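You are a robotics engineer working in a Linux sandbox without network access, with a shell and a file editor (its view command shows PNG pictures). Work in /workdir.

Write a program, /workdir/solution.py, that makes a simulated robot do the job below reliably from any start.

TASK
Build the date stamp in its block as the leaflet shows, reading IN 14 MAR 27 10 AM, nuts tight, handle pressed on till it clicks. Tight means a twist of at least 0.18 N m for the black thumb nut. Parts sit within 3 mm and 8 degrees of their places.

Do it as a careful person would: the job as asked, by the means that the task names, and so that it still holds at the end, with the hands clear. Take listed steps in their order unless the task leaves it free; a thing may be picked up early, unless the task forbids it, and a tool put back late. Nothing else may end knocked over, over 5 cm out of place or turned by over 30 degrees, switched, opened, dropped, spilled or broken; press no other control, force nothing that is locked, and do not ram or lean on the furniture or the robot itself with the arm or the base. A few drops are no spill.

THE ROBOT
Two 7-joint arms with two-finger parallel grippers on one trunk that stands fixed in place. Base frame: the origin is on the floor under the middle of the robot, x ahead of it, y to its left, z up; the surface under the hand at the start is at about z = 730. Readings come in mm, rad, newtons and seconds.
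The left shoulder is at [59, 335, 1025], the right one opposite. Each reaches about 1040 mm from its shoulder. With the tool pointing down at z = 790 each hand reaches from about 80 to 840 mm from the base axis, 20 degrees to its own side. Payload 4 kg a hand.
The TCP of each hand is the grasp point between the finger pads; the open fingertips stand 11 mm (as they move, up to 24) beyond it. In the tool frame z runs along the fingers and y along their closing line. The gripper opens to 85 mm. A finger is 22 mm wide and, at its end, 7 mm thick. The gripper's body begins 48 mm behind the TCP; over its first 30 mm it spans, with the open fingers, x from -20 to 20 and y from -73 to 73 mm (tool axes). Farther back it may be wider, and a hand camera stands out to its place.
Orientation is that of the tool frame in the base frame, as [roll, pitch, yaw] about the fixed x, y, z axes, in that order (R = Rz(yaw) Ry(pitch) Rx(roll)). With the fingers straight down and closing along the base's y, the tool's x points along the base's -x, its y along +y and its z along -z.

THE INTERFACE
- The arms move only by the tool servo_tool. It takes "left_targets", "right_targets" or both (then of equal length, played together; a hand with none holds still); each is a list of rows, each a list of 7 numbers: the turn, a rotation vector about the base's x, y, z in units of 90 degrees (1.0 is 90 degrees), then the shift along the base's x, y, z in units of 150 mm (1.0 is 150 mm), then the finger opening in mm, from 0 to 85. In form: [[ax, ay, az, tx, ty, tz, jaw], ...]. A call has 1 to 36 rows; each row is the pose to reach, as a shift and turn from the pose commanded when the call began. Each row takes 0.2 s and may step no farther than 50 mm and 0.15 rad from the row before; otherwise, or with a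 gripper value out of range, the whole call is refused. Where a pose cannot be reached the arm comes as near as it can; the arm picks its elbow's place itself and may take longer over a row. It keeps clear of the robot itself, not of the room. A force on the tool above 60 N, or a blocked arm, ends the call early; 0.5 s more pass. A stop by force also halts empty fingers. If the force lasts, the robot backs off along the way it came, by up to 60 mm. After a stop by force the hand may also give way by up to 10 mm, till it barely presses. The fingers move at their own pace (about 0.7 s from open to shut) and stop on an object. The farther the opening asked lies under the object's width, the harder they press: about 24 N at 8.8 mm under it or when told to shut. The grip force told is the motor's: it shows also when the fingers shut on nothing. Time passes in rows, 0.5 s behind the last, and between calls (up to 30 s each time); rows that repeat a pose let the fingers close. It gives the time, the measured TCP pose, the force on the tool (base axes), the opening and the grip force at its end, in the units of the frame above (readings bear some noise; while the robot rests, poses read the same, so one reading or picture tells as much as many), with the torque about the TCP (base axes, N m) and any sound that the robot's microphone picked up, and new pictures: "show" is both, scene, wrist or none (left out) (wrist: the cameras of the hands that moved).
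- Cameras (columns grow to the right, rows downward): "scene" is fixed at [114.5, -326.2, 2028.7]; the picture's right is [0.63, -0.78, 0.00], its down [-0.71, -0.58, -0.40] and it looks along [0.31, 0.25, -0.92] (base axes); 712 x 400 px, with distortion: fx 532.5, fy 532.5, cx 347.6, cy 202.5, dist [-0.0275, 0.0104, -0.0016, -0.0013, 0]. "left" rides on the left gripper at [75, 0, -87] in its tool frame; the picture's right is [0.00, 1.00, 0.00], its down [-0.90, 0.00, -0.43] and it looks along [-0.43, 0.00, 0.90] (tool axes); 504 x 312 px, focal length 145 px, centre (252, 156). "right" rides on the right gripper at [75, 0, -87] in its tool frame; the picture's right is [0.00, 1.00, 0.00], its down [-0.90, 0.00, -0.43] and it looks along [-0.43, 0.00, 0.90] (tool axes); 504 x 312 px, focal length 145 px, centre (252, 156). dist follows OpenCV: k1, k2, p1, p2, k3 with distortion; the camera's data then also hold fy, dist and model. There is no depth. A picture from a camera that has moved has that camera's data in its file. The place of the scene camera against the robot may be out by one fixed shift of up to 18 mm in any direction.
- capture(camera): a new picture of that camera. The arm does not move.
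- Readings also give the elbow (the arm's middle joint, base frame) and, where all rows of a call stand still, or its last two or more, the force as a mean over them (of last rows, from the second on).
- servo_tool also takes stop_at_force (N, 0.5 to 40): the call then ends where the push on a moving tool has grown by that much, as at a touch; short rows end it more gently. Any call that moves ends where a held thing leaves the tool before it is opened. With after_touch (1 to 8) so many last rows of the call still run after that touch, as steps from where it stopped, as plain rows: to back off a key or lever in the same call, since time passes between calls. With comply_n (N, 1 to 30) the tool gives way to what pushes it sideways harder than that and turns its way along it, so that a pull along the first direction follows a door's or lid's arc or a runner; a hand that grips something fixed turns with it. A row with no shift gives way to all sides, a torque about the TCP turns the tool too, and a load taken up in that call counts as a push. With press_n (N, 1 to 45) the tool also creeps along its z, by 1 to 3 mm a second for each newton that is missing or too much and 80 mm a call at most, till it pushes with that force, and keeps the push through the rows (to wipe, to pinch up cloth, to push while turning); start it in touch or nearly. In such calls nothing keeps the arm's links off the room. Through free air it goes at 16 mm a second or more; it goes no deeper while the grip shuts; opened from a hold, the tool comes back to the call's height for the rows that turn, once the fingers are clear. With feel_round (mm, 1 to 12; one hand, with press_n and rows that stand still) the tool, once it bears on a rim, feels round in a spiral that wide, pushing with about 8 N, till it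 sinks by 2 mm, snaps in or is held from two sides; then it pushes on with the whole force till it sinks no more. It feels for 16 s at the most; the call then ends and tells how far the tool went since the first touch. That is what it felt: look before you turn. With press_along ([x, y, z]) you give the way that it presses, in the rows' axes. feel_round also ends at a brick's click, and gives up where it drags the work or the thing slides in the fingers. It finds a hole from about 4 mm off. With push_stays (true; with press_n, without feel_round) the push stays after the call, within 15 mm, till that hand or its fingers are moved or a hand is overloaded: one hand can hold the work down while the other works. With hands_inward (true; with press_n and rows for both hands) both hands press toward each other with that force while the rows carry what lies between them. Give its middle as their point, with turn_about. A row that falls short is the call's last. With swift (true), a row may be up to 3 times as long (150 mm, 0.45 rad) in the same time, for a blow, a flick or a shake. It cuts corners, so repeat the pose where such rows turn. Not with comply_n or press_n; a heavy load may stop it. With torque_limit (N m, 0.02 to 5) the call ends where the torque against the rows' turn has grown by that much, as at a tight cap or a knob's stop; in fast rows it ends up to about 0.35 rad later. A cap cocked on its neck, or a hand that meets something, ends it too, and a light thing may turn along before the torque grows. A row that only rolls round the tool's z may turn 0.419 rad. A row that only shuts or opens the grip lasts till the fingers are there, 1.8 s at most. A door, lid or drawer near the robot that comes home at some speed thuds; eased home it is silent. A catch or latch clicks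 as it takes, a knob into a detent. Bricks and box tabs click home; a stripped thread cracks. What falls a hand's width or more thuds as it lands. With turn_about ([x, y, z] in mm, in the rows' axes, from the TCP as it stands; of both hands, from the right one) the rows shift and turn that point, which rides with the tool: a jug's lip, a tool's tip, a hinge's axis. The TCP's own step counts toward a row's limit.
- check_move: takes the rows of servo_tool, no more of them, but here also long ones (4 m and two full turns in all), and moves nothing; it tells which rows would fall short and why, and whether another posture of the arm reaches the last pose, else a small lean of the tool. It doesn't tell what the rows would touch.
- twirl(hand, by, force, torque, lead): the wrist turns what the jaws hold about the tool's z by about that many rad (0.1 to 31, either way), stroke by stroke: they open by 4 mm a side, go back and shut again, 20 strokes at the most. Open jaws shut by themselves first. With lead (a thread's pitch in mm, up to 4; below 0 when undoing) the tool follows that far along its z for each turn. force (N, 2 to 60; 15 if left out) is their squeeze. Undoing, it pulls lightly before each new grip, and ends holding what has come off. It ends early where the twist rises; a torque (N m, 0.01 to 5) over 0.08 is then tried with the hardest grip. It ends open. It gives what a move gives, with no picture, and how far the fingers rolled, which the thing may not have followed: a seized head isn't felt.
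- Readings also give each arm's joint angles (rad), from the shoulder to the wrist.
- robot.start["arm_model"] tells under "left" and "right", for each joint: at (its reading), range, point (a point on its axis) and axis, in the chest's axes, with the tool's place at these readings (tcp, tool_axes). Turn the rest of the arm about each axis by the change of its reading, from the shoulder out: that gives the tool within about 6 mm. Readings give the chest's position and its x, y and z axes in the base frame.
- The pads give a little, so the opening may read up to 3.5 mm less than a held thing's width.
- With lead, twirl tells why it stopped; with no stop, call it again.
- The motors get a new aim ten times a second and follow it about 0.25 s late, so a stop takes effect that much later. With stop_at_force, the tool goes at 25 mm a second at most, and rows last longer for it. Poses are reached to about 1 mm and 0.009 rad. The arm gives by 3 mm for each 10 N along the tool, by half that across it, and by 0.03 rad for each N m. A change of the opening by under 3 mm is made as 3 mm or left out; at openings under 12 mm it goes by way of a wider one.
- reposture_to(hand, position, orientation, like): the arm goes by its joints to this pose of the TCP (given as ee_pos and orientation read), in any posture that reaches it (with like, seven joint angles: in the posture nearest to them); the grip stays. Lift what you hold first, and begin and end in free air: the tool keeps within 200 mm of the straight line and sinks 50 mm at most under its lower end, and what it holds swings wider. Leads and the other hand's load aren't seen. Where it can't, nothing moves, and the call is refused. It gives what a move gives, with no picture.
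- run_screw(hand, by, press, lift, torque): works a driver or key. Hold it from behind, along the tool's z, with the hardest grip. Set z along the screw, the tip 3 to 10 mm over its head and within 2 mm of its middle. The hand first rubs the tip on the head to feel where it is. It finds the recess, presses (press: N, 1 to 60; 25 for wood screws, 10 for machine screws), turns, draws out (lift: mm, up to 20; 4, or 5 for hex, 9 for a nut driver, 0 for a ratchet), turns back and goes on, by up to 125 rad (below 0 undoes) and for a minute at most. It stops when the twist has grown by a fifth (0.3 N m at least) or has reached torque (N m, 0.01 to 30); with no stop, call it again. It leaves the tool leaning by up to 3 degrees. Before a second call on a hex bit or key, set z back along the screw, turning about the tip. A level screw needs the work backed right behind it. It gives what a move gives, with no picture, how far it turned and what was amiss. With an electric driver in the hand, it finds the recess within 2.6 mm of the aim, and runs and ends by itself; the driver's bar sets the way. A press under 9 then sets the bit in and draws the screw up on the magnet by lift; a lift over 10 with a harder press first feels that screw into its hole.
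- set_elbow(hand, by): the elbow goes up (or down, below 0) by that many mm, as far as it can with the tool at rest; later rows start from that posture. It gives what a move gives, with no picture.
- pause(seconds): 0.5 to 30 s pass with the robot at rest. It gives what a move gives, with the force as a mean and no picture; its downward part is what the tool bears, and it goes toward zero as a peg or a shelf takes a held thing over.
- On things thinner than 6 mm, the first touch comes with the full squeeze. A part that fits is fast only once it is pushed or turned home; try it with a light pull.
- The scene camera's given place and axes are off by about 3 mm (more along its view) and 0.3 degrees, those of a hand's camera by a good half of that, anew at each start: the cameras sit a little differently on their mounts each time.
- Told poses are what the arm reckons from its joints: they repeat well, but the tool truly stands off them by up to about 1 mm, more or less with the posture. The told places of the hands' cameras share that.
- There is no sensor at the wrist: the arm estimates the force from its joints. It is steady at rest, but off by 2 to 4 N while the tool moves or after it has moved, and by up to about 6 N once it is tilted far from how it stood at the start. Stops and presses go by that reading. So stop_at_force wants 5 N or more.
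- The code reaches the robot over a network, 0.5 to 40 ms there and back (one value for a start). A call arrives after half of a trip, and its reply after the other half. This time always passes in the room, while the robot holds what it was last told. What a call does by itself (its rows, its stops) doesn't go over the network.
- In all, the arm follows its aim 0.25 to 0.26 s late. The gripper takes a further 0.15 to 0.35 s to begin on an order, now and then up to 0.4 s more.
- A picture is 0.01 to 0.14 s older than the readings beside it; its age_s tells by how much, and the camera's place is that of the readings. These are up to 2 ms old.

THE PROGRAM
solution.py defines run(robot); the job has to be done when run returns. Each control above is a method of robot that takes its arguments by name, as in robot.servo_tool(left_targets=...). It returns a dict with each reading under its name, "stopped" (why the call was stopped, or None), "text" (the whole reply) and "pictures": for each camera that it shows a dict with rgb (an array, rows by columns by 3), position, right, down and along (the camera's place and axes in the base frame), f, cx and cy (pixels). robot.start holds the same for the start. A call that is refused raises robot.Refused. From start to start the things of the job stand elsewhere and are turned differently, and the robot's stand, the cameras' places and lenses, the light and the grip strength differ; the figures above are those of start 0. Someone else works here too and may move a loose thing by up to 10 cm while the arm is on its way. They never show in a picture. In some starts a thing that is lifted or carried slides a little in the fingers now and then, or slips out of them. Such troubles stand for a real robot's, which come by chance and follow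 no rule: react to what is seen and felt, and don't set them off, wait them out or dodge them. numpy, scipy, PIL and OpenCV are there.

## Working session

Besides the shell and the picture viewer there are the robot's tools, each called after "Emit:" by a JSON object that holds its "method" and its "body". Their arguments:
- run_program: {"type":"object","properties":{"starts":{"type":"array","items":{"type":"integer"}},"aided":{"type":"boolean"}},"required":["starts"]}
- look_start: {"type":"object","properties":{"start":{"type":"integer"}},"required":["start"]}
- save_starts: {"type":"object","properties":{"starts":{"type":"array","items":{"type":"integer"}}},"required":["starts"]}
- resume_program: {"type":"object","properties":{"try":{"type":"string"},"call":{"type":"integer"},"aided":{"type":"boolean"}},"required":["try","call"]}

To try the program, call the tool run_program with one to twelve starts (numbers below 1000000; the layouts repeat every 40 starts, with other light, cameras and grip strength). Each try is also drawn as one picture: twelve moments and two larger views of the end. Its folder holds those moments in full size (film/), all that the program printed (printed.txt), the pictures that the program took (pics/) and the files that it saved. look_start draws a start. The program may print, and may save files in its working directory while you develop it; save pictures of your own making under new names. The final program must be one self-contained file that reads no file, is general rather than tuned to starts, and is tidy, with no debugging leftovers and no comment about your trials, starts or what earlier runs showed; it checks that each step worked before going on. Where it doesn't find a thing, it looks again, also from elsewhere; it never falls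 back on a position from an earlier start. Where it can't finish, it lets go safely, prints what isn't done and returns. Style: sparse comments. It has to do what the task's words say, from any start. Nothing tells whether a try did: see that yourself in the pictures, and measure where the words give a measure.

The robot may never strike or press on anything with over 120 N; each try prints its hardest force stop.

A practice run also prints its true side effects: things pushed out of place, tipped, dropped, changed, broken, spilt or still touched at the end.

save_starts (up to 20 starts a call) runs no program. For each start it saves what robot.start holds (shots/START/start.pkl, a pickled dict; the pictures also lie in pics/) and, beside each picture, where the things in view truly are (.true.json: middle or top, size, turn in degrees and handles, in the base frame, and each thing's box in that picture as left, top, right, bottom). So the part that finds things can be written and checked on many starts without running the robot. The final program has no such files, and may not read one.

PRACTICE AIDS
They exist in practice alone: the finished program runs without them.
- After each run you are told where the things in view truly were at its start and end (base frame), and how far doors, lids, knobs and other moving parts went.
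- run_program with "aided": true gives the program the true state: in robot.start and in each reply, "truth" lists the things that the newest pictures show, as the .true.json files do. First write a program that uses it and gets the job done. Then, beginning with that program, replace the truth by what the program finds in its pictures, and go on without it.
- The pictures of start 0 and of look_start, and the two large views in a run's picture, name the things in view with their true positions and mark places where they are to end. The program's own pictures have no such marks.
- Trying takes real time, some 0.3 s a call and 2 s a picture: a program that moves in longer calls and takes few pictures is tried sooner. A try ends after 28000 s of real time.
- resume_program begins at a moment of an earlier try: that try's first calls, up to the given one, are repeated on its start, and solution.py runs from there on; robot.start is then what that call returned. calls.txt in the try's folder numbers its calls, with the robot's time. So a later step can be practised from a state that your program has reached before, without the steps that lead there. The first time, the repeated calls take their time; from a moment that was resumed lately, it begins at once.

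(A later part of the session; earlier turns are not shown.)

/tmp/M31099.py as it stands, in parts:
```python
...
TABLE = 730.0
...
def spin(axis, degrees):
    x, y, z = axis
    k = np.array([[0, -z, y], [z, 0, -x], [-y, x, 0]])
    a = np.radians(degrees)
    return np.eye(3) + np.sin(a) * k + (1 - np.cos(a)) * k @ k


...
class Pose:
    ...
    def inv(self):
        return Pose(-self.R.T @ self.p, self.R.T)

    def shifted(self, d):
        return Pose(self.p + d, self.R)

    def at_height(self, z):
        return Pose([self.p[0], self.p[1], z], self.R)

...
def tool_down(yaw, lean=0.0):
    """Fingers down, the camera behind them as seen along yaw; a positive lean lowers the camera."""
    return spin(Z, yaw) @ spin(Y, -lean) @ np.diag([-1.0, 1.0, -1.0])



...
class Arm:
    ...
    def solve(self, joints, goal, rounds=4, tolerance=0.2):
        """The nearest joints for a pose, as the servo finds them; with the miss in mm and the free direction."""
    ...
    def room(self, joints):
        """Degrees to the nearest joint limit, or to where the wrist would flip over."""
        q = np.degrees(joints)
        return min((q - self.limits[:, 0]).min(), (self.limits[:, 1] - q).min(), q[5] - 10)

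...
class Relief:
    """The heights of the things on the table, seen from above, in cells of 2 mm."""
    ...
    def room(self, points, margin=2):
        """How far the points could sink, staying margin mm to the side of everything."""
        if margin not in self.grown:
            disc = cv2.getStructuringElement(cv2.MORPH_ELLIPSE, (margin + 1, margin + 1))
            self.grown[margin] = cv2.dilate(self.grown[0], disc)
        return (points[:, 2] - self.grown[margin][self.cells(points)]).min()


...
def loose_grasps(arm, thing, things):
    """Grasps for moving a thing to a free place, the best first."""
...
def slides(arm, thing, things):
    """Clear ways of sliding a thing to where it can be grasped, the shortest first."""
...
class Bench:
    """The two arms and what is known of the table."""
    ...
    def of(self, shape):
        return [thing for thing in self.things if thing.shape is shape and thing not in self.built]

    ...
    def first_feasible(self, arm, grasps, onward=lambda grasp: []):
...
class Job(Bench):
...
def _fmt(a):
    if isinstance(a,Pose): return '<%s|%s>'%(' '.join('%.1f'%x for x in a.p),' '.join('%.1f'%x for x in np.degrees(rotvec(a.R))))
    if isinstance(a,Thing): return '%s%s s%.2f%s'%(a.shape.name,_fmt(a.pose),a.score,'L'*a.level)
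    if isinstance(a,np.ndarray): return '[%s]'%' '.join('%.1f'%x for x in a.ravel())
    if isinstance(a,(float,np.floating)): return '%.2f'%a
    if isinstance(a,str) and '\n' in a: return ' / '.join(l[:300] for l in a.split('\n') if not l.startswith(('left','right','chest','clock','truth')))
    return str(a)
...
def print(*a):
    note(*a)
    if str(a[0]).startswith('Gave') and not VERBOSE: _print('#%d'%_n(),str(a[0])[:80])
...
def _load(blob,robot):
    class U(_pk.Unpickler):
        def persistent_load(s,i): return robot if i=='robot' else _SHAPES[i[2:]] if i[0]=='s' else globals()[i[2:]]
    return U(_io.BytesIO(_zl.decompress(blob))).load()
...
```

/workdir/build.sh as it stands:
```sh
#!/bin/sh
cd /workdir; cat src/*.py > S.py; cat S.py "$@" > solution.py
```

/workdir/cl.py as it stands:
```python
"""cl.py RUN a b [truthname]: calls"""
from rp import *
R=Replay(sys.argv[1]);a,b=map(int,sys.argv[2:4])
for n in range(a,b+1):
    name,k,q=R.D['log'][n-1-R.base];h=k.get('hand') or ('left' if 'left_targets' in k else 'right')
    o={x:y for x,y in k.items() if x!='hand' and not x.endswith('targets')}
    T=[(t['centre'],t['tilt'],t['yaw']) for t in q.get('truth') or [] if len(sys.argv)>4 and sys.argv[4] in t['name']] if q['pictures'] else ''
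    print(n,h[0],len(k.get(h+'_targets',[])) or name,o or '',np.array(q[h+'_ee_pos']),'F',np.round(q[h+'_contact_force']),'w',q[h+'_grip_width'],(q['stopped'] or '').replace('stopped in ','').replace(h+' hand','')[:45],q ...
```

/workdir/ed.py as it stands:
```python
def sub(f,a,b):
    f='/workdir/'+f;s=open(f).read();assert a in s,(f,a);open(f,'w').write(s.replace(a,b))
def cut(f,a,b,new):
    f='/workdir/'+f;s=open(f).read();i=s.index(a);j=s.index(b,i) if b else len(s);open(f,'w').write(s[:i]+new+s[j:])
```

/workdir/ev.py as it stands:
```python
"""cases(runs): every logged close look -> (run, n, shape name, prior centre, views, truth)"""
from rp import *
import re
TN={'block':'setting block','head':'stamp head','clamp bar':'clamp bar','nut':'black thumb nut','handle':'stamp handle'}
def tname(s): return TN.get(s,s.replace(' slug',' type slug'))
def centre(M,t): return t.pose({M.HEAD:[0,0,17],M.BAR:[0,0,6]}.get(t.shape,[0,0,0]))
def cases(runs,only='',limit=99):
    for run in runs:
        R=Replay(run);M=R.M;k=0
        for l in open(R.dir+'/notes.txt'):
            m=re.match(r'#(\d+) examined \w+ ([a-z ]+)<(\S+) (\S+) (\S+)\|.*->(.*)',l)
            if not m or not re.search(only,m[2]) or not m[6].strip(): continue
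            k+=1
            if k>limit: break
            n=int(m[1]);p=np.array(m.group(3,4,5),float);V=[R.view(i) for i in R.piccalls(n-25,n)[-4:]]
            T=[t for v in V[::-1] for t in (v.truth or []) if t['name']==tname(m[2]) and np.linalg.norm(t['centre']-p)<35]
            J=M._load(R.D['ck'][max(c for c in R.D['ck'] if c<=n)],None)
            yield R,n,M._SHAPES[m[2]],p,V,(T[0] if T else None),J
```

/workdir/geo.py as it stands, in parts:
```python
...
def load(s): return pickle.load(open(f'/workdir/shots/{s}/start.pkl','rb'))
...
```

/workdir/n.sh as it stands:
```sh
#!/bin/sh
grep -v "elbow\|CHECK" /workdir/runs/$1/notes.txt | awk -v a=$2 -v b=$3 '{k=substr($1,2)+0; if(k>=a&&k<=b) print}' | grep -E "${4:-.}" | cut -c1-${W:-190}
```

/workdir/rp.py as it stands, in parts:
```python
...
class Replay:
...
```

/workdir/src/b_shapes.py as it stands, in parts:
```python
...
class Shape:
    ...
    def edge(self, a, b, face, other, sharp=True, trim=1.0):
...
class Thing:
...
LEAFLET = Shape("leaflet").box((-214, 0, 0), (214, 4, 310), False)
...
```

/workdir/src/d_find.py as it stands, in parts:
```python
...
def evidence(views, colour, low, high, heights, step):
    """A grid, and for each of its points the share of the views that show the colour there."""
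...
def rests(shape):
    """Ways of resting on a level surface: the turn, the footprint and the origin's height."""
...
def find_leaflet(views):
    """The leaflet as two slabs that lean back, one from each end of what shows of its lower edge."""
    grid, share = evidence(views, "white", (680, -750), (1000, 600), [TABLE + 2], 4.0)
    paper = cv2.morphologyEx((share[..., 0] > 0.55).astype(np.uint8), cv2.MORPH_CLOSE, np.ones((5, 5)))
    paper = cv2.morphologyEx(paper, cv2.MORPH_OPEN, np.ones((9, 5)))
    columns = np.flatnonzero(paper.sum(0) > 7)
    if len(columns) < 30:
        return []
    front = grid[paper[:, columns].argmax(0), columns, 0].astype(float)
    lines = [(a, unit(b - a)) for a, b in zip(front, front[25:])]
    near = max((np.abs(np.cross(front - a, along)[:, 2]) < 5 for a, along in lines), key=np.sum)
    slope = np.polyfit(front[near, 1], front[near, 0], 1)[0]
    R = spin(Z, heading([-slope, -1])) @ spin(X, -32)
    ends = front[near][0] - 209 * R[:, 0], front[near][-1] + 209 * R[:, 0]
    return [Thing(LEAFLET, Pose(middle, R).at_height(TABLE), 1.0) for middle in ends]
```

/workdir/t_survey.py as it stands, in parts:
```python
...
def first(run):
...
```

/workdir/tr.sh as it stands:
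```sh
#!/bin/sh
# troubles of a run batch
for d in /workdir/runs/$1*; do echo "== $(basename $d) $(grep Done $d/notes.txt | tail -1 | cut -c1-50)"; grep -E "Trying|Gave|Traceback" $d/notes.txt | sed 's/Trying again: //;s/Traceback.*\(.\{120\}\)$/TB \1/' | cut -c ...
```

```bash
cd /workdir && export OMP_NUM_THREADS=1; cat > t_b.py <<'E'
from ed import *
cut('src/d_find.py','    ends = front[near][0] - 209','','''    slabs, certain = [], []
    for end, inward in ((front[near][0], -R[:, 0]), (front[near][-1], R[:, 0])):
        slabs.append(Thing(LEAFLET, Pose(end + 209 * inward, R).at_height(TABLE), 1.0))
        beside = end - 25 * inward
        certain.append(evidence(views, "table", beside - 8, beside + 8, [TABLE], 4.0)[1].mean() > 0.6)
    return list(itertools.compress(slabs, certain)) or slabs
''')
sub('src/d_find.py','"""The leaflet as two slabs that lean back, one from each end of what shows of its lower edge."""','"""The leaflet as a slab that leans back; laid out from both ends of its lower edge, where part of that is hidden."""')
sub('src/d_find.py','"""The leaflet as a slab that leans back; laid out from both ends of its lower edge, where part of that is hidden."""','"""The leaflet as slabs that lean back, laid out from the ends of its lower edge."""')
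E
python t_b.py; cat > t_a.py <<'E'
from t_survey import *
for run in sys.argv[1:]:
    run=os.path.basename(run)
    R=Replay(run);M=R.M;M.Bench.scan=lambda *a:None
    import t_survey;t_survey.Replay=lambda r:R
    R,M,J,V,T=first(run)
    c=[t['centre'] for t in T if 'leaf' in t['name']]
    print(run,[(l.pose.inv()(c[0])).round().tolist() for l in J.of(M.LEAFLET)] if c else len(J.of(M.LEAFLET)),flush=True)
E
python t_a.py runs/031_* runs/029_* runs/028_* runs/026_start{1,5,17,19,20,22,25,37} 2>&1 | cut -c1-100
```

```text
031_start122 [[1.0, 8.0, 162.0], [-1.0, 9.0, 163.0]]
031_start161 [[-0.0, 6.0, 161.0], [-7.0, 9.0, 162.0]]
031_start207 [[2.0, 7.0, 161.0], [0.0, 6.0, 161.0]]
031_start250 [[-1.0, 5.0, 160.0], [1.0, 5.0, 160.0]]
031_start291 [[1.0, 8.0, 162.0], [-0.0, 9.0, 162.0]]
031_start332 [[2.0, 5.0, 160.0], [4.0, 4.0, 159.0]]
031_start43 [[1.0, 7.0, 161.0], [1.0, 3.0, 159.0]]
031_start44 [[-3.0, 1.0, 158.0], [-1.0, 7.0, 161.0]]
031_start46 [[-0.0, 6.0, 161.0], [-2.0, 5.0, 160.0]]
031_start79 [[1.0, 6.0, 160.0], [-144.0, 8.0, 162.0]]
029_start0 [[1.0, 9.0, 162.0], [-1.0, 8.0, 162.0]]
029_start13 [[4.0, 8.0, 162.0], [-2.0, 6.0, 160.0]]
029_start21 [[-0.0, 7.0, 161.0], [2.0, 4.0, 160.0]]
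029_start23 [[6.0, 8.0, 162.0], [1.0, 7.0, 161.0]]
029_start24 [[4.0, 8.0, 162.0], [1.0, 6.0, 160.0]]
029_start36 [[6.0, 9.0, 162.0], [0.0, 6.0, 160.0]]
029_start38 [[3.0, 6.0, 160.0], [-2.0, 6.0, 161.0]]
029_start39 [[2.0, 6.0, 160.0], [-136.0, 10.0, 163.0]]
029_start8 [[1.0, 9.0, 162.0], [-0.0, 8.0, 162.0]]
029_start9 [[1.0, 5.0, 160.0], [0.0, 7.0, 161.0]]
028_start18 [[-1.0, 9.0, 162.0], [0.0, 3.0, 159.0]]
028_start27 [[4.0, 8.0, 162.0], [-1.0, 5.0, 160.0]]
028_start28 [[2.0, 6.0, 161.0], [0.0, 4.0, 159.0]]
028_start29 [[1.0, 5.0, 160.0], [3.0, 3.0, 159.0]]
028_start30 [[4.0, 9.0, 163.0], [-4.0, 8.0, 162.0]]
028_start31 [[0.0, 6.0, 161.0], [-1.0, 7.0, 161.0]]
028_start32 [[8.0, 9.0, 162.0], [-0.0, 6.0, 161.0]]
028_start33 [[2.0, 8.0, 162.0], [-2.0, 5.0, 160.0]]
028_start34 [[-1.0, 6.0, 161.0], [2.0, 6.0, 160.0]]
028_start35 [[1.0, 7.0, 161.0], [-4.0, 8.0, 162.0]]
026_start1 [[-1.0, 6.0, 160.0], [-8.0, 9.0, 162.0]]
026_start5 [[1.0, 7.0, 161.0], [-11.0, 6.0, 160.0]]
026_start17 [[-1.0, 5.0, 160.0], [1.0, 4.0, 159.0]]
026_start19 [[3.0, 7.0, 161.0], [1.0, 5.0, 160.0]]
026_start20 [[1.0, 8.0, 162.0], [-7.0, 5.0, 160.0]]
026_start22 [[2.0, 6.0, 160.0], [-0.0, 8.0, 162.0]]
026_start25 [[-0.0, 7.0, 161.0], [3.0, 5.0, 160.0]]
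026_start37 [[23.0, 6.0, 161.0], [2.0, 4.0, 160.0]]
```

```bash
cd /workdir && export OMP_NUM_THREADS=1; cat > t_a.py <<'E'
from t_survey import *
for run in sys.argv[1:]:
    R=Replay(run);M=R.M;M.Bench.scan=lambda *a:None
    import t_survey;t_survey.Replay=lambda r:R
    e0=M.evidence
    def ev(views,c,lo,hi,h,s):
        o=e0(views,c,lo,hi,h,s)
        if c=='table': print(lo+8,o[1].mean())
        return o
    M.evidence=ev
    R,M,J,V,T=first(run)
E
python t_a.py 031_start79 026_start37 031_start43 2>&1 | cut -c1-100
```

```text
[ 822.96 -402.49  732.  ] 1.0
[885.04 -85.51 732.  ] 0.71313477
[869.89 -90.93 732.  ] 0.76440626
[838.11 354.93 732.  ] 0.6484375
[ 858.23 -414.9   732.  ] 1.0
[821.77  50.9  732.  ] 1.0
```

```bash
cd /workdir && export OMP_NUM_THREADS=1; sed -i 's/\[TABLE\], 4.0)\[1\].mean() > 0.6)/[TABLE], 4.0)[1].mean() > 0.95)/' src/d_find.py; cat > t_a.py <<'E'
from t_survey import *
for run in sys.argv[1:]:
    run=os.path.basename(run)
    R=Replay(run);M=R.M;M.Bench.scan=lambda *a:None
    import t_survey;t_survey.Replay=lambda r:R
    R,M,J,V,T=first(run)
    c=[t['centre'] for t in T if 'leaf' in t['name']]
    print(run[4:],[int(l.pose.inv()(c[0])[0]) for l in J.of(M.LEAFLET)] if c else len(J.of(M.LEAFLET)),end=' ',flush=True)
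E
python t_a.py runs/031_* runs/029_* runs/028_* runs/026_start{1,5,17,19,20,22,25,37} 2>&1 ; ./build.sh dev.py
```

```text
start122 [0, -1] start161 [0, -7] start207 [2, 0] start250 [0, 1] start291 [1, 0] start332 [1] start43 [1, 0] start44 [-2, 0] start46 [0, -1] start79 [0] start0 [1, 0] start13 [3, -2] start21 [0, 1] start23 [5, 0] start24 [3, 0] start36 [6, 0] start38 [3, -2] start39 [1] start8 [1, 0] start9 [1, 0] start18 [0] start27 [4, 0] start28 [2, 0] start29 [0, 2] start30 [4, -3] start31 [0, -1] start32 [8] start33 [1] start34 [-1, 1] start35 [1, -4] start1 [-1, -8] start5 [0, -11] start17 [0] start19 [2, 0] start20 [1, -6] start22 [1, 0] start25 [0, 3] start37 [23, 2] 
```

```bash
cd /workdir && export OMP_NUM_THREADS=1; nproc; cat > t_syn.py <<'E'
from rp import *
import time,collections
from dataclasses import replace
rng=np.random.default_rng(int(sys.argv[1]));C=collections.Counter()
for run in sys.argv[2:]:
    run=os.path.basename(run);R=Replay(run);M=R.M;M.VERBOSE=False
    cks=sorted(R.D['ck']);J=M.Job.__new__(M.Job);J.__dict__.update(M._load(R.D['ck'][cks[2]],None))
    for arm in (J.left,J.right):
        arm.aim=arm.pose=M.Pose([470,arm.side*330,1000],M.tool_down(arm.side*30));arm.joints=arm.solve(np.array(M.PLAIN_POSTURE),arm.aim,30,.001)[0]
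    base=list(J.things)
    for th in base:
        if th.shape not in M.COUNTS or th.shape in(M.BLOCK,M.CASE,M.TRAY) or th.favour<-0.005: continue
        others=[t for t in base if t is not th];rel=M.Relief(others);n=0
        for _ in range(60):
            Rr,_,lift=M.rests(th.shape)[rng.integers(len(M.rests(th.shape)))]
            if th.shape is M.HANDLE: Rr,lift=M.spin(M.Y,85),16
            a=rng.uniform(0,360);p=M.Pose(th.pose.p+rng.uniform(30,100)*M.spin(M.Z,a)@M.X,M.spin(M.Z,rng.uniform(0,360))@Rr)
            p=p.shifted((M.TABLE-p(th.shape.skin)[:,2].min())*M.Z)
            if rel.room(p(th.shape.skin),2)<-.5: continue
            t=M.Thing(th.shape,p,1,th.shape is not M.HANDLE);L=J.of(M.LEAFLET)
            if L and L[0].pose.inv()(p.p)[1]>0 and abs(L[0].pose.inv()(p.p)[0])<220: continue
            J.things=others+[t];res='none'
            for arm in (J.left,J.right):
                if J.first_feasible(arm,M.loose_grasps(arm,t,J.things)): res='ok';break
            else:
                for arm in (J.left,J.right):
                    if next(M.slides(arm,t,J.things),None) is not None: res='slide'
            C[th.shape.name.split()[-1],res]+=1
            if res!='ok': print(run,res,M._fmt(t),'room8 %.0f room20 %.0f'%(rel.room(p(th.shape.skin),8),rel.room(p(th.shape.skin),20)),flush=True)
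            n+=1
            if n==3: break
print(sorted(C.items()))
E
(timeout 560 python t_syn.py 1 runs/028_* > /tmp/s1.txt 2>&1 &  timeout 560 python t_syn.py 2 runs/029_* > /tmp/s2.txt 2>&1 & timeout 560 python t_syn.py 3 runs/031_* > /tmp/s3.txt 2>&1; wait); cat /tmp/s[123].txt | cut -c1-220
```

```text
1
028_start29 slide white slug<629.0 -45.2 738.0|64.2 76.6 76.6> s1.00L room8 -20 room20 -20
028_start33 slide red slug<760.6 131.9 745.0|0.0 0.0 -24.0> s1.00L room8 -39 room20 -64
028_start33 slide yellow slug<511.9 241.4 740.0|-63.7 72.7 63.7> s1.00L room8 -30 room20 -30
[(('bar', 'ok'), 22), (('handle', 'ok'), 30), (('head', 'ok'), 14), (('nut', 'ok'), 60), (('slug', 'ok'), 197), (('slug', 'slide'), 3)]
029_start0 slide nut<495.5 -361.3 736.0|0.0 0.0 100.8> s1.00L room8 -28 room20 -39
029_start24 slide orange slug<780.3 217.8 745.0|0.0 0.0 -34.3> s1.00L room8 -67 room20 -92
029_start36 slide white slug<690.2 -6.5 745.0|-0.0 -0.0 -178.7> s1.00L room8 -35 room20 -38
029_start36 slide green slug<608.2 -83.7 738.0|42.8 -99.9 -99.9> s1.00L room8 -21 room20 -21
[(('bar', 'ok'), 20), (('handle', 'ok'), 27), (('head', 'ok'), 8), (('nut', 'ok'), 59), (('nut', 'slide'), 1), (('slug', 'ok'), 206), (('slug', 'slide'), 3)]
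031_start250 slide yellow slug<532.1 56.1 738.0|60.5 81.4 81.4> s1.00L room8 -20 room20 -20
031_start79 slide red slug<793.2 -7.7 745.0|0.0 0.0 74.5> s1.00L room8 -38 room20 -38
[(('bar', 'ok'), 15), (('handle', 'ok'), 30), (('head', 'ok'), 5), (('nut', 'ok'), 60), (('slug', 'ok'), 190), (('slug', 'slide'), 2)]
```

Emit:
{"method": "run_program", "body": {"starts": [43,445,488,529,573,614,655,696,737,778], "aided": true}}

```text
start 43: the program ran to its end; ended at 1734 s after 829 calls; force stops 0; side effects: none; picture: runs/032_start43/film.png
truly, at the start (base frame, mm): setting block middle [669.0, -119.0, 740.0], turned 6.0 degrees; stamp head middle [679.0, -455.0, 767.0], turned -159.0 degrees; red type slug middle [563.0, 150.0, 738.0], turned 90.0 degrees; white type slug middle [666.0, 186.0, 753.0], turned 2.0 degrees; yellow type slug middle [558.0, 31.0, 738.0], turned -94.0 degrees; blue type slug middle [753.0, 32.0, 738.0], turned -108.0 degrees; green type slug middle [556.0, 119.0, 736.0], turned 42.0 degrees; orange type slug middle [744.0, 214.0, 737.0], turned 40.0 degrees; clamp bar middle [577.0, -319.0, 748.0], turned 55.0 degrees; black thumb nut middle [720.0, -260.0, 736.0], turned -59.0 degrees; black thumb nut middle [756.0, -359.0, 741.0], turned -74.0 degrees; stamp handle middle [565.0, -445.0, 750.0], turned -108.0 degrees; orange type slug middle [625.0, 90.0, 753.0], turned -90.0 degrees; yellow type slug middle [625.0, 162.0, 753.0], turned -90.0 degrees; stamp board middle [656.0, -383.0, 738.0], turned -90.0 degrees; type case middle [657.0, 90.0, 739.0], turned -90.0 degrees
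truly, at the end (base frame, mm): setting block middle [669.0, -119.0, 740.0], turned 6.0 degrees; stamp head middle [669.0, -119.0, 769.0], turned 6.0 degrees; orange type slug middle [713.0, -114.0, 759.0], turned 6.0 degrees; clamp bar middle [669.0, -119.0, 784.0], turned 6.0 degrees; black thumb nut middle [608.0, -126.0, 788.0], turned -79.0 degrees; black thumb nut middle [730.0, -113.0, 788.0], turned 68.0 degrees; stamp handle middle [669.0, -119.0, 817.0], turned -37.0 degrees; yellow t-shirt middle [630.0, 495.0, 762.0], its own corners (two of the hem, then the upper outer ends) [[551.0, 490.0, 731.0], [623.0, 499.0, 731.0], [679.0, 396.0, 731.0], [575.0, 571.0, 731.0]], the middle of its top edge [713.0, 472.0, 735.0], 21% lying open; stamp board middle [656.0, -383.0, 738.0], turned -90.0 degrees
last: #825 Done: the handle. retries 2

start 445: the program ran to its end; ended at 1581 s after 747 calls; force stops 0; side effects: none; picture: runs/032_start445/film.png
truly, at the start (base frame, mm): setting block middle [610.0, -85.0, 740.0], turned -8.0 degrees; stamp head middle [662.0, -320.0, 771.0], turned -90.0 degrees; red type slug middle [558.0, 81.0, 736.0], turned -156.0 degrees; white type slug middle [661.0, 107.0, 753.0], turned -91.0 degrees; yellow type slug middle [577.0, 194.0, 742.0], turned 106.0 degrees; blue type slug middle [649.0, 274.0, 737.0], turned 65.0 degrees; green type slug middle [731.0, 262.0, 736.0], turned -134.0 degrees; orange type slug middle [552.0, 122.0, 737.0], turned 113.0 degrees; clamp bar middle [722.0, -320.0, 756.0], turned -90.0 degrees; black thumb nut middle [761.0, -378.0, 738.0], turned -93.0 degrees; black thumb nut middle [581.0, -211.0, 738.0], turned -100.0 degrees; stamp handle middle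 [581.0, -299.0, 754.0], turned -102.0 degrees; stamp board middle [657.0, -320.0, 738.0], turned -90.0 degrees; orange type slug middle [625.0, 140.0, 753.0], turned -90.0 degrees; yellow type slug middle [625.0, 212.0, 753.0], turned -90.0 degrees; type case middle [657.0, 140.0, 739.0], turned -90.0 degrees
truly, at the end (base frame, mm): setting block middle [610.0, -85.0, 740.0], turned -8.0 degrees; stamp head middle [610.0, -85.0, 769.0], turned -8.0 degrees; red type slug middle [566.0, -79.0, 759.0], turned -7.0 degrees; white type slug middle [582.0, -81.0, 759.0], turned -8.0 degrees; yellow type slug middle [602.0, -84.0, 759.0], turned -8.0 degrees; blue type slug middle [622.0, -87.0, 759.0], turned -8.0 degrees; green type slug middle [638.0, -89.0, 759.0], turned -8.0 degrees; orange type slug middle [654.0, -91.0, 759.0], turned -8.0 degrees; clamp bar middle [610.0, -86.0, 784.0], turned 172.0 degrees; black thumb nut middle [550.0, -77.0, 788.0], turned 147.0 degrees; black thumb nut middle [671.0, -93.0, 788.0], turned -81.0 degrees; stamp handle middle [610.0, -86.0, 817.0], turned -179.0 degrees; yellow t-shirt middle [630.0, 544.0, 762.0], its own corners (two of the hem, then the upper outer ends) [[551.0, 540.0, 731.0], [623.0, 549.0, 731.0], [679.0, 446.0, 731.0], [575.0, 621.0, 731.0]], the middle of its top edge [714.0, 522.0, 735.0], 21% lying open; stamp board middle [657.0, -321.0, 738.0], turned -91.0 degrees; yellow type slug middle [625.0, 212.0, 753.0], turned -90.0 degrees
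last: #746 Done: the handle. retries 0

start 488: the program ran to its end; ended at 1542 s after 721 calls; force stops 0; side effects: none; picture: runs/032_start488/film.png
truly, at the start (base frame, mm): setting block middle [630.0, -64.0, 740.0], turned 180.0 degrees; stamp head middle [702.0, -358.0, 763.0], turned 165.0 degrees; red type slug middle [707.0, 163.0, 738.0], turned 85.0 degrees; white type slug middle [544.0, 288.0, 753.0], turned -137.0 degrees; yellow type slug middle [683.0, 59.0, 738.0], turned 32.0 degrees; blue type slug middle [544.0, 170.0, 753.0], turned 20.0 degrees; green type slug middle [546.0, 205.0, 753.0], turned -13.0 degrees; orange type slug middle [639.0, 118.0, 753.0], turned -90.0 degrees; clamp bar middle [539.0, -234.0, 748.0], turned -97.0 degrees; black thumb nut middle [509.0, -260.0, 744.0], turned -80.0 degrees; black thumb nut middle [673.0, -159.0, 740.0], turned 33.0 degrees; stamp handle middle [568.0, -355.0, 753.0], turned 138.0 degrees; stamp board middle [601.0, -276.0, 738.0], turned -83.0 degrees; yellow type slug middle [575.0, 262.0, 753.0], turned -90.0 degrees; orange type slug middle [575.0, 190.0, 753.0], turned -90.0 degrees; white type slug middle [639.0, 226.0, 753.0], turned -90.0 degrees
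truly, at the end (base frame, mm): setting block middle [630.0, -64.0, 740.0], turned 180.0 degrees; stamp head middle [630.0, -64.0, 769.0], turned 180.0 degrees; red type slug middle [675.0, -64.0, 759.0], turned 179.0 degrees; white type slug middle [658.0, -64.0, 759.0], turned 180.0 degrees; yellow type slug middle [638.0, -64.0, 759.0], turned 180.0 degrees; blue type slug middle [619.0, -64.0, 759.0], turned 180.0 degrees; green type slug middle [602.0, -64.0, 759.0], turned 180.0 degrees; orange type slug middle [586.0, -64.0, 759.0], turned 180.0 degrees; clamp bar middle [630.0, -64.0, 784.0], turned 0.0 degrees; black thumb nut middle [569.0, -63.0, 788.0], turned 54.0 degrees; black thumb nut middle [691.0, -64.0, 788.0], turned -154.0 degrees; stamp handle middle [630.0, -64.0, 817.0], turned -23.0 degrees; yellow t-shirt middle [580.0, 595.0, 762.0], its own corners (two of the hem, then the upper outer ends) [[501.0, 590.0, 731.0], [573.0, 599.0, 731.0], [629.0, 496.0, 731.0], [525.0, 671.0, 731.0]], the middle of its top edge [663.0, 572.0, 735.0], 21% lying open; yellow type slug middle [575.0, 262.0, 753.0], turned -90.0 degrees; stamp board middle [601.0, -276.0, 738.0], turned -83.0 degrees; orange type slug middle [575.0, 190.0, 753.0], turned -90.0 degrees
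last: #720 Done: the handle. retries 0

start 529: the program ran to its end; ended at 1750 s after 845 calls; force stops 0; side effects: none; picture: runs/032_start529/film.png
truly, at the start (base frame, mm): setting block middle [662.0, -72.0, 740.0], turned 36.0 degrees; stamp head middle [702.0, -277.0, 770.0], turned 89.0 degrees; red type slug middle [714.0, 262.0, 736.0], turned -155.0 degrees; white type slug middle [801.0, 77.0, 738.0], turned 76.0 degrees; yellow type slug middle [609.0, 174.0, 738.0], turned 91.0 degrees; blue type slug middle [777.0, 249.0, 745.0], turned 135.0 degrees; green type slug middle [610.0, 64.0, 736.0], turned 73.0 degrees; orange type slug middle [704.0, 136.0, 753.0], turned 1.0 degrees; clamp bar middle [769.0, -334.0, 756.0], turned -95.0 degrees; black thumb nut middle [712.0, -403.0, 744.0], turned 155.0 degrees; black thumb nut middle [633.0, -324.0, 744.0], turned 14.0 degrees; stamp handle middle [615.0, -409.0, 753.0], turned -154.0 degrees; orange type slug middle [675.0, 140.0, 753.0], turned -90.0 degrees; yellow type slug middle [675.0, 212.0, 753.0], turned -90.0 degrees; type case middle [707.0, 140.0, 739.0], turned -90.0 degrees; white type slug middle [739.0, 176.0, 753.0], turned -90.0 degrees
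truly, at the end (base frame, mm): setting block middle [651.0, -72.0, 740.0], turned 35.0 degrees; stamp head middle [651.0, -72.0, 769.0], turned 35.0 degrees; clamp bar middle [652.0, -73.0, 784.0], turned -145.0 degrees; black thumb nut middle [701.0, -37.0, 788.0], turned 81.0 degrees; black thumb nut middle [601.0, -107.0, 788.0], turned 9.0 degrees; stamp handle middle [652.0, -73.0, 817.0], turned 172.0 degrees; yellow t-shirt middle [680.0, 545.0, 762.0], its own corners (two of the hem, then the upper outer ends) [[601.0, 540.0, 731.0], [673.0, 549.0, 731.0], [729.0, 446.0, 731.0], [625.0, 621.0, 731.0]], the middle of its top edge [763.0, 522.0, 735.0], 21% lying open; stamp board middle [704.0, -328.0, 738.0], turned -95.0 degrees
last: #843 Done: the handle. retries 0

start 573: the program ran to its end; ended at 1750 s after 823 calls; force stops 0; side effects: none; picture: runs/032_start573/film.png
truly, at the start (base frame, mm): setting block middle [625.0, 30.0, 740.0], turned 165.0 degrees; stamp head middle [553.0, -141.0, 763.0], turned 163.0 degrees; red type slug middle [637.0, 114.0, 736.0], turned 125.0 degrees; white type slug middle [730.0, 107.0, 738.0], turned 8.0 degrees; yellow type slug middle [582.0, 124.0, 738.0], turned 130.0 degrees; blue type slug middle [736.0, 364.0, 738.0], turned 166.0 degrees; green type slug middle [658.0, 331.0, 753.0], turned 100.0 degrees; orange type slug middle [562.0, 218.0, 738.0], turned -91.0 degrees; clamp bar middle [708.0, -220.0, 756.0], turned -89.0 degrees; black thumb nut middle [718.0, -319.0, 744.0], turned -4.0 degrees; black thumb nut middle [560.0, -330.0, 741.0], turned -63.0 degrees; stamp handle middle [649.0, -238.0, 754.0], turned -168.0 degrees; orange type slug middle [625.0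, 240.0, 753.0], turned -90.0 degrees; yellow type slug middle [625.0, 312.0, 753.0], turned -90.0 degrees; stamp board middle [643.0, -222.0, 738.0], turned -89.0 degrees; type case middle [657.0, 240.0, 739.0], turned -90.0 degrees
truly, at the end (base frame, mm): setting block middle [619.0, 28.0, 740.0], turned 166.0 degrees; stamp head middle [619.0, 28.0, 769.0], turned 166.0 degrees; white type slug middle [647.0, 21.0, 759.0], turned 166.0 degrees; yellow type slug middle [628.0, 26.0, 759.0], turned 166.0 degrees; blue type slug middle [608.0, 31.0, 759.0], turned 166.0 degrees; green type slug middle [592.0, 35.0, 759.0], turned 166.0 degrees; orange type slug middle [577.0, 39.0, 759.0], turned 166.0 degrees; clamp bar middle [620.0, 29.0, 784.0], turned 166.0 degrees; black thumb nut middle [679.0, 14.0, 788.0], turned 161.0 degrees; black thumb nut middle [560.0, 43.0, 788.0], turned 45.0 degrees; stamp handle middle [620.0, 29.0, 816.0], turned 149.0 degrees; yellow t-shirt middle [630.0, 644.0, 762.0], its own corners (two of the hem, then the upper outer ends) [[551.0, 640.0, 731.0], [623.0, 649.0, 731.0], [679.0, 546.0, 731.0], [575.0, 721.0, 731.0]], the middle of its top edge [714.0, 622.0, 735.0], 21% lying open; yellow type slug middle [625.0, 312.0, 753.0], turned -90.0 degrees; orange type slug middle [625.0, 240.0, 753.0], turned -90.0 degrees; white type slug middle [689.0, 276.0, 753.0], turned -90.0 degrees; type case middle [657.0, 240.0, 739.0], turned -90.0 degrees
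last: #822 Done: the handle. retries 0

start 614: the program ran to its end; ended at 1668 s after 764 calls; force stops 0; side effects: none; picture: runs/032_start614/film.png
truly, at the start (base frame, mm): setting block middle [675.0, -33.0, 740.0], turned -170.0 degrees; stamp head middle [584.0, -203.0, 765.0], turned -39.0 degrees; red type slug middle [563.0, 120.0, 738.0], turned 95.0 degrees; white type slug middle [713.0, 101.0, 753.0], turned -108.0 degrees; yellow type slug middle [679.0, 320.0, 738.0], turned -5.0 degrees; blue type slug middle [578.0, 59.0, 737.0], turned 68.0 degrees; green type slug middle [565.0, 169.0, 736.0], turned 137.0 degrees; orange type slug middle [744.0, 240.0, 738.0], turned -94.0 degrees; clamp bar middle [730.0, -347.0, 748.0], turned -16.0 degrees; black thumb nut middle [613.0, -268.0, 744.0], turned -69.0 degrees; black thumb nut middle [553.0, -218.0, 738.0], turned 55.0 degrees; stamp handle middle [565.0, -333.0, 751.0], turned 144.0 degrees; yellow type slug middle [625.0, 262.0, 753.0], turned -90.0 degrees; orange type slug middle [625.0, 190.0, 753.0], turned -90.0 degrees; type case middle [657.0, 190.0, 739.0], turned -90.0 degrees; white type slug middle [689.0, 226.0, 753.0], turned -90.0 degrees
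truly, at the end (base frame, mm): setting block middle [629.0, -44.0, 740.0], turned -170.0 degrees; stamp head middle [629.0, -44.0, 769.0], turned -170.0 degrees; orange type slug middle [586.0, -52.0, 759.0], turned -170.0 degrees; clamp bar middle [629.0, -43.0, 784.0], turned 10.0 degrees; black thumb nut middle [689.0, -33.0, 788.0], turned 94.0 degrees; black thumb nut middle [569.0, -54.0, 788.0], turned -104.0 degrees; stamp handle middle [629.0, -43.0, 817.0], turned 100.0 degrees; yellow t-shirt middle [630.0, 595.0, 762.0], its own corners (two of the hem, then the upper outer ends) [[551.0, 590.0, 731.0], [623.0, 599.0, 731.0], [679.0, 496.0, 731.0], [575.0, 671.0, 731.0]], the middle of its top edge [713.0, 572.0, 735.0], 21% lying open; yellow type slug middle [625.0, 262.0, 753.0], turned -90.0 degrees; stamp board middle [657.0, -270.0, 738.0], turned -90.0 degrees; orange type slug middle [625.0, 190.0, 753.0], turned -90.0 degrees
last: #763 Done: the handle. retries 0

start 655: the program ran to its end; ended at 1523 s after 862 calls; force stops 1, the hardest at 66 N; side effects: none; picture: runs/032_start655/film.png
truly, at the start (base frame, mm): setting block middle [707.0, -80.0, 740.0], turned -177.0 degrees; stamp head middle [640.0, -285.0, 765.0], turned 9.0 degrees; red type slug middle [782.0, 51.0, 745.0], turned 89.0 degrees; white type slug middle [633.0, 125.0, 745.0], turned -6.0 degrees; yellow type slug middle [770.0, 103.0, 753.0], turned 2.0 degrees; blue type slug middle [706.0, 163.0, 753.0], turned -64.0 degrees; green type slug middle [706.0, 198.0, 753.0], turned -13.0 degrees; orange type slug middle [779.0, 269.0, 737.0], turned 120.0 degrees; clamp bar middle [776.0, -311.0, 756.0], turned -88.0 degrees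; black thumb nut middle [642.0, -208.0, 740.0], turned -16.0 degrees; black thumb nut middle [746.0, -417.0, 741.0], turned -5.0 degrees; stamp handle middle [597.0, -348.0, 745.0], turned 170.0 degrees; stamp board middle [711.0, -313.0, 738.0], turned -88.0 degrees; orange type slug middle [675.0, 140.0, 753.0], turned -90.0 degrees; yellow type slug middle [675.0, 212.0, 753.0], turned -90.0 degrees; type case middle [707.0, 140.0, 739.0], turned -90.0 degrees
truly, at the end (base frame, mm): setting block middle [652.0, -87.0, 740.0], turned -177.0 degrees; stamp head middle [652.0, -87.0, 769.0], turned -177.0 degrees; clamp bar middle [652.0, -87.0, 784.0], turned 3.0 degrees; black thumb nut middle [713.0, -84.0, 790.0], turned -147.0 degrees; black thumb nut middle [398.0, -66.0, 742.0], turned 149.0 degrees; stamp handle middle [397.0, -89.0, 745.0], turned 51.0 degrees; yellow t-shirt middle [680.0, 544.0, 762.0], its own corners (two of the hem, then the upper outer ends) [[601.0, 540.0, 731.0], [673.0, 549.0, 731.0], [729.0, 446.0, 731.0], [625.0, 621.0, 731.0]], the middle of its top edge [764.0, 522.0, 735.0], 21% lying open; stamp board middle [711.0, -313.0, 738.0], turned -88.0 degrees
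#861 Gave up (it kept going wrong). Not done: the right nut, tightening the left nut,
last: #693 Done: the left nut. retries 10

start 696: the program ran to its end; ended at 1919 s after 929 calls; force stops 0; side effects: none; picture: runs/032_start696/film.png
truly, at the start (base frame, mm): setting block middle [661.0, -35.0, 740.0], turned 28.0 degrees; stamp head middle [675.0, -370.0, 763.0], turned 77.0 degrees; red type slug middle [673.0, 148.0, 753.0], turned -88.0 degrees; white type slug middle [707.0, 92.0, 753.0], turned -171.0 degrees; yellow type slug middle [801.0, 79.0, 738.0], turned 79.0 degrees; blue type slug middle [639.0, 254.0, 753.0], turned 104.0 degrees; green type slug middle [758.0, 259.0, 753.0], turned -141.0 degrees; orange type slug middle [738.0, 113.0, 753.0], turned -88.0 degrees; clamp bar middle [783.0, -268.0, 756.0], turned -116.0 degrees; black thumb nut middle [707.0, -253.0, 744.0], turned 23.0 degrees; black thumb nut middle [649.0, -257.0, 744.0], turned -90.0 degrees; stamp handle middle [530.0, -399.0, 745.0], turned 22.0 degrees; yellow type slug middle [670.0, 256.0, 753.0], turned -88.0 degrees; orange type slug middle [672.0, 184.0, 753.0], turned -88.0 degrees; type case middle [704.0, 185.0, 739.0], turned -88.0 degrees; white type slug middle [735.0, 221.0, 753.0], turned -88.0 degrees
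truly, at the end (base frame, mm): setting block middle [630.0, -43.0, 740.0], turned 29.0 degrees; stamp head middle [630.0, -43.0, 769.0], turned 29.0 degrees; green type slug middle [654.0, -29.0, 759.0], turned 29.0 degrees; orange type slug middle [668.0, -22.0, 759.0], turned 29.0 degrees; clamp bar middle [630.0, -43.0, 784.0], turned -151.0 degrees; black thumb nut middle [576.0, -73.0, 788.0], turned 48.0 degrees; black thumb nut middle [683.0, -14.0, 788.0], turned -53.0 degrees; stamp handle middle [630.0, -43.0, 817.0], turned 30.0 degrees; yellow t-shirt middle [680.0, 595.0, 762.0], its own corners (two of the hem, then the upper outer ends) [[601.0, 590.0, 731.0], [673.0, 599.0, 731.0], [729.0, 496.0, 731.0], [625.0, 671.0, 731.0]], the middle of its top edge [763.0, 572.0, 735.0], 21% lying open; yellow type slug middle [669.0, 256.0, 753.0], turned -88.0 degrees
last: #927 Done: the handle. retries 1

start 737: the program ran to its end; ended at 1796 s after 882 calls; force stops 0; side effects: none; picture: runs/032_start737/film.png
truly, at the start (base frame, mm): setting block middle [646.0, -107.0, 740.0], turned 0.0 degrees; stamp head middle [588.0, -360.0, 766.0], turned -7.0 degrees; red type slug middle [660.0, 235.0, 753.0], turned 176.0 degrees; white type slug middle [667.0, 72.0, 753.0], turned -176.0 degrees; yellow type slug middle [750.0, 178.0, 738.0], turned -93.0 degrees; blue type slug middle [563.0, 51.0, 738.0], turned 117.0 degrees; green type slug middle [702.0, 261.0, 745.0], turned -103.0 degrees; orange type slug middle [721.0, 88.0, 753.0], turned -55.0 degrees; clamp bar middle [582.0, -257.0, 750.0], turned 149.0 degrees; black thumb nut middle [673.0, -213.0, 740.0], turned 46.0 degrees; black thumb nut middle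 [663.0, -426.0, 741.0], turned 50.0 degrees; stamp handle middle [605.0, -423.0, 749.0], turned -46.0 degrees; orange type slug middle [625.0, 140.0, 753.0], turned -90.0 degrees; yellow type slug middle [625.0, 212.0, 753.0], turned -90.0 degrees; stamp board middle [657.0, -320.0, 738.0], turned -90.0 degrees; white type slug middle [689.0, 176.0, 753.0], turned -90.0 degrees
truly, at the end (base frame, mm): setting block middle [646.0, -107.0, 740.0], turned 0.0 degrees; stamp head middle [646.0, -107.0, 769.0], turned -1.0 degrees; clamp bar middle [645.0, -107.0, 784.0], turned -1.0 degrees; black thumb nut middle [707.0, -108.0, 788.0], turned -1.0 degrees; black thumb nut middle [585.0, -106.0, 788.0], turned -125.0 degrees; stamp handle middle [645.0, -107.0, 817.0], turned -45.0 degrees; yellow t-shirt middle [630.0, 545.0, 762.0], its own corners (two of the hem, then the upper outer ends) [[551.0, 540.0, 731.0], [623.0, 549.0, 731.0], [679.0, 446.0, 731.0], [575.0, 621.0, 731.0]], the middle of its top edge [713.0, 522.0, 735.0], 21% lying open; stamp board middle [657.0, -320.0, 738.0], turned -90.0 degrees; yellow type slug middle [625.0, 212.0, 753.0], turned -90.0 degrees
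last: #881 Done: the handle. retries 0

start 778: the program ran to its end; ended at 1615 s after 769 calls; force stops 0; side effects: none; picture: runs/032_start778/film.png
truly, at the start (base frame, mm): setting block middle [616.0, -124.0, 740.0], turned -175.0 degrees; stamp head middle [646.0, -461.0, 765.0], turned 93.0 degrees; red type slug middle [655.0, 176.0, 753.0], turned -144.0 degrees; white type slug middle [744.0, 151.0, 737.0], turned -4.0 degrees; yellow type slug middle [563.0, -16.0, 738.0], turned 104.0 degrees; blue type slug middle [730.0, 52.0, 745.0], turned 166.0 degrees; green type slug middle [752.0, -4.0, 738.0], turned 84.0 degrees; orange type slug middle [562.0, 62.0, 737.0], turned -3.0 degrees; clamp bar middle [721.0, -380.0, 756.0], turned -92.0 degrees; black thumb nut middle [737.0, -250.0, 736.0], turned -93.0 degrees; black thumb nut middle [564.0, -379.0, 744.0], turned 39.0 degrees; stamp handle middle [569.0, -486.0, 749.0], turned -137.0 degrees; orange type slug middle [621.0, 86.0, 753.0], turned -89.0 degrees; yellow type slug middle [619.0, 158.0, 753.0], turned -89.0 degrees; type case middle [653.0, 87.0, 739.0], turned -89.0 degrees; stamp board middle [656.0, -378.0, 738.0], turned -92.0 degrees
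truly, at the end (base frame, mm): setting block middle [616.0, -124.0, 740.0], turned -175.0 degrees; stamp head middle [617.0, -124.0, 769.0], turned -175.0 degrees; red type slug middle [661.0, -120.0, 759.0], turned -175.0 degrees; white type slug middle [645.0, -122.0, 759.0], turned -175.0 degrees; yellow type slug middle [625.0, -124.0, 759.0], turned -174.0 degrees; blue type slug middle [605.0, -125.0, 759.0], turned -174.0 degrees; green type slug middle [589.0, -127.0, 759.0], turned -174.0 degrees; orange type slug middle [573.0, -128.0, 759.0], turned -175.0 degrees; clamp bar middle [617.0, -124.0, 784.0], turned 5.0 degrees; black thumb nut middle [677.0, -119.0, 788.0], turned 29.0 degrees; black thumb nut middle [556.0, -130.0, 788.0], turned 161.0 degrees; stamp handle middle [617.0, -124.0, 817.0], turned 178.0 degrees; yellow t-shirt middle [630.0, 495.0, 762.0], its own corners (two of the hem, then the upper outer ends) [[551.0, 490.0, 731.0], [623.0, 499.0, 731.0], [679.0, 396.0, 731.0], [575.0, 571.0, 731.0]], the middle of its top edge [713.0, 472.0, 735.0], 21% lying open; stamp board middle [656.0, -378.0, 738.0], turned -92.0 degrees
last: #768 Done: the handle. retries 0
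```

```bash
cd /workdir && export OMP_NUM_THREADS=1
./tr.sh 032 3 | grep -v "^== .*handle.$" | grep -v slipped; W=200 ./n.sh 032_start655 690 862 | grep -v Traceback
```

```text
== 032_start655 #693 Done: the left nut.
#714 the right arm did not arrive (fell short).
#715 the right arm did not arrive (fell short).
#716 the right arm did not arrive (fell short).
#693 confirm nut <-0.4 -0.9 0.4|-0.3 -0.9 -0.5> 0.43 True 0 0.00
#693 head <-0.5 -1.0 -0.0|0.0 0.0 0.1> 0.47
#693 Done: the left nut.
#705 examined right nut<746.8 -416.1 742.0|44.0 22.3 -45.2> s0.52 -> nut<746.5 -416.4 741.9|45.5 -8.9 24.9> s0.50
#711 gripped right nut<-1.2 -0.0 21.0|-74.8 116.0 -31.8> s0.50 0.85 25.99 26.10 <-0.5 0.6 -0.2|0.1 0.0 -0.1>
#714 Trying again: the right arm did not arrive (fell short).
#715 Trying again: the right arm did not arrive (fell short).
#716 Trying again: the right arm did not arrive (fell short).
#717 Trying again: the right arm did not arrive (fell short).
#718 Trying again: the right arm did not arrive (stopped in row 1 (right hand): the force on the tool passed its limit at 66 N (the readings are from after the stop); the commanded pose is now the mea
#719 Trying again: the right arm did not arrive (fell short).
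#720 Trying again: the right arm did not arrive (fell short).
#721 Trying again: the right arm did not arrive (fell short).
#722 Trying again: the right arm did not arrive (fell short).
#739 examined right nut<390.0 -80.0 738.1|-0.0 -0.0 -120.0> s1.00L ->
#859 examined right nut<886.3 -79.3 788.2|8.7 45.3 16.2> s0.51 -> nut<885.3 -78.6 788.7|11.3 44.1 18.1> s0.38
#861 Trying again: the nut is not where it was seen.
#861 Gave up (it kept going wrong). Not done: the right nut, tightening the left nut, tightening the right nut, the handle.
```

```bash
cd /workdir && export OMP_NUM_THREADS=1; python cl.py 032_start655 711 742 "black thumb nut" | cut -c1-220; python - <<'E'
import pickle,numpy as np
D=pickle.load(open('/workdir/runs/032_start655/log.pkl','rb'))
for n in range(712,726):
    name,k,q=D['log'][n-1]
    print(n,name,np.degrees(q['right_joint angles']).round().tolist(),q['right_elbow'],np.degrees(q['right_orientation']).round().tolist(),' / '.join(l[:200] for l in q['text'].split('\n') if not l.startswith(('left','right','chest','clock','truth'))))
print(np.degrees(D['start']['arm_model']['right']['range']).round().tolist())
E
```

```text
711 r 1  [ 747.1 -417.6  762.9] F [-1. -3.  1.] w 26.1   
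712 r 1  [ 746.4 -417.6  788.4] F [-0. -3.  0.] w 26.1   
713 r 20  [ 555.4 -327.7  778.1] F [ 2. -5.  2.] w 26.1   
714 r 9  [ 482.3 -292.9  776.8] F [ 6. -6. 15.] w 26.1   
715 r 3  [ 440.8 -215.9  775.1] F [  7. -13.  30.] w 24.9   
716 r 3  [ 398.5 -132.2  772.9] F [  8. -17.  44.] w 24.3   
717 r 2  [393.7 -92.8 772.6] F [  1. -22.  53.] w 24.9   
718 r 1  [392.9 -91.5 772.6] F [-1. -3.  2.] w 24.3 row 1 (): the force on the tool passed its li  
719 r 1  [395.9 -90.6 772.7] F [-4. -2. 12.] w 24.3   
720 r 1  [396.1 -90.7 772.7] F [-7. -2. 21.] w 24.3   
721 r 1  [396.7 -90.4 772.6] F [-9. -2. 30.] w 24.3   
722 r 1  [396.9 -90.5 772.3] F [-10.  -3.  38.] w 24.3   
723 r 1  [397.  -90.6 772.2] F [-12.  -2.  46.] w 24.3   
724 r set_elbow {'by': 60.87337985752606} [397.4 -90.6 771.9] F [-12.  -2.  43.] w 24.3   
725 r 1  [397.5 -90.8 771.8] F [-10.  -2.  45.] w 24.3   
726 r 12 {'stop_at_force': 6} [398.2 -91.1 771.6] F [ 1. -3.  0.] w 24.3 row 5 (): the force on the tool changed by as  
727 r 1  [398.  -91.3 771.5] F [ 1. -2. -2.] w 42.3   
728 r 1  [ 412.9 -112.6  795.5] F [ 1. -3. -0.] w 42.3   
729 r 6  [390.5 -79.5 890.9] F [-0. -3.  0.] w 85.2   
730 r 3  [389.5 -79.4 781. ] F [ 0. -3. -0.] w 85.2   
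731 r 1 {'show': 'wrist'} [389.4 -79.7 781.6] F [ 1. -3.  0.] w 85.2   [([713.0, -84.0, 790.0], 0, -147.0), ([398.0, -66.0, 742.0], 61, 149.0)]
732 r 6  [389.1 -79.4 781.6] F [-1. -4.  1.] w 85.2   
733 r 1 {'show': 'wrist'} [390.1 -79.4 781.4] F [-0. -3.  0.] w 85.2   [([713.0, -84.0, 790.0], 0, -147.0), ([398.0, -66.0, 742.0], 61, 149.0)]
734 r 5  [390.1 -78.8 782.2] F [ 0. -1.  1.] w 85.2   
735 r set_elbow {'by': 130.49197207968928} [390.  -79.1 781.8] F [ 0. -2. -1.] w 85.2   
736 r 1  [389.7 -80.  781.7] F [-0. -2. -0.] w 85.2   
737 r 1 {'show': 'wrist'} [389.8 -80.4 781.6] F [-0. -2. -0.] w 85.2   [([713.0, -84.0, 790.0], 0, -147.0), ([398.0, -66.0, 742.0], 61, 149.0)]
738 r 4  [390.4 -80.4 782.2] F [-0. -3. -0.] w 85.2   
739 r 1 {'show': 'wrist'} [390.4 -80.5 782. ] F [-0. -3. -0.] w 85.2   [([713.0, -84.0, 790.0], 0, -147.0), ([398.0, -66.0, 742.0], 61, 149.0)]
740 r 4  [ 398.4 -104.1  852.7] F [-1. -2.  2.] w 85.2   
741 r 1 {'show': 'wrist'} [ 398.3 -103.9  852.4] F [-1. -2.  2.] w 85.2   [([713.0, -84.0, 790.0], 0, -147.0), ([398.0, -66.0, 742.0], 61, 149.0)]
742 r 12  [413.5 -71.2 852.3] F [-0. -2. -0.] w 85.2   
712 servo_tool [-0.0, 69.0, 25.0, 39.0, -24.0, 76.0, -72.0] [453.0, -338.0, 1176.1] [180.0, 0.0, -88.0] 
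713 servo_tool [-21.0, 62.0, -18.0, 68.0, -7.0, 76.0, 77.0] [403.0, -470.2, 1225.0] [-150.0, -15.0, 61.0] 
714 servo_tool [-34.0, 68.0, -38.0, 78.0, 2.0, 74.0, 131.0] [377.0, -553.9, 1186.0] [179.0, -46.0, 126.0] 
715 servo_tool [-30.0, 65.0, -39.0, 91.0, -1.0, 62.0, 127.0] [385.9, -523.1, 1208.1] [-179.0, -46.0, 125.0] 
716 servo_tool [-23.0, 63.0, -41.0, 100.0, -3.0, 50.0, 121.0] [402.1, -483.2, 1216.9] [-179.0, -46.0, 126.0] 
717 servo_tool [-19.0, 65.0, -43.0, 100.0, -4.0, 47.0, 119.0] [415.1, -462.1, 1209.1] [-179.0, -47.0, 125.0] 
718 servo_tool [-19.0, 65.0, -43.0, 100.0, -4.0, 47.0, 118.0] [415.1, -462.1, 1209.1] [-179.0, -47.0, 126.0] stops so far: 1, the hardest at 66 N / stopped in row 1 (right hand): the force on the tool passed its limit at 66 N (the readings are from after the stop); the commanded pose is now the measured one
719 servo_tool [-19.0, 65.0, -43.0, 100.0, -4.0, 47.0, 118.0] [415.0, -461.1, 1209.2] [-180.0, -47.0, 126.0] stops so far: 1, the hardest at 66 N
720 servo_tool [-19.0, 65.0, -43.0, 100.0, -4.0, 47.0, 118.0] [415.0, -463.0, 1208.9] [-180.0, -47.0, 126.0] stops so far: 1, the hardest at 66 N
721 servo_tool [-19.0, 65.0, -43.0, 100.0, -4.0, 47.0, 118.0] [415.2, -460.8, 1209.0] [-179.0, -47.0, 125.0] stops so far: 1, the hardest at 66 N
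722 servo_tool [-19.0, 64.0, -43.0, 100.0, -4.0, 46.0, 118.0] [414.0, -458.9, 1210.9] [180.0, -46.0, 126.0] stops so far: 1, the hardest at 66 N
723 servo_tool [-19.0, 64.0, -43.0, 100.0, -4.0, 46.0, 118.0] [414.0, -461.0, 1210.9] [180.0, -46.0, 126.0] stops so far: 1, the hardest at 66 N
724 set_elbow [2.0, 54.0, -8.0, 101.0, -41.0, 57.0, 151.0] [402.0, -325.0, 1269.9] [180.0, -46.0, 126.0] stops so far: 1, the hardest at 66 N
725 servo_tool [2.0, 55.0, -8.0, 101.0, -41.0, 57.0, 151.0] [403.0, -325.9, 1269.1] [179.0, -46.0, 126.0] stops so far: 1, the hardest at 66 N
[[-175.0, 175.0], [-126.0, 126.0], [-175.0, 175.0], [2.0, 145.0], [-175.0, 175.0], [-117.0, 117.0], [-175.0, 175.0]]
```

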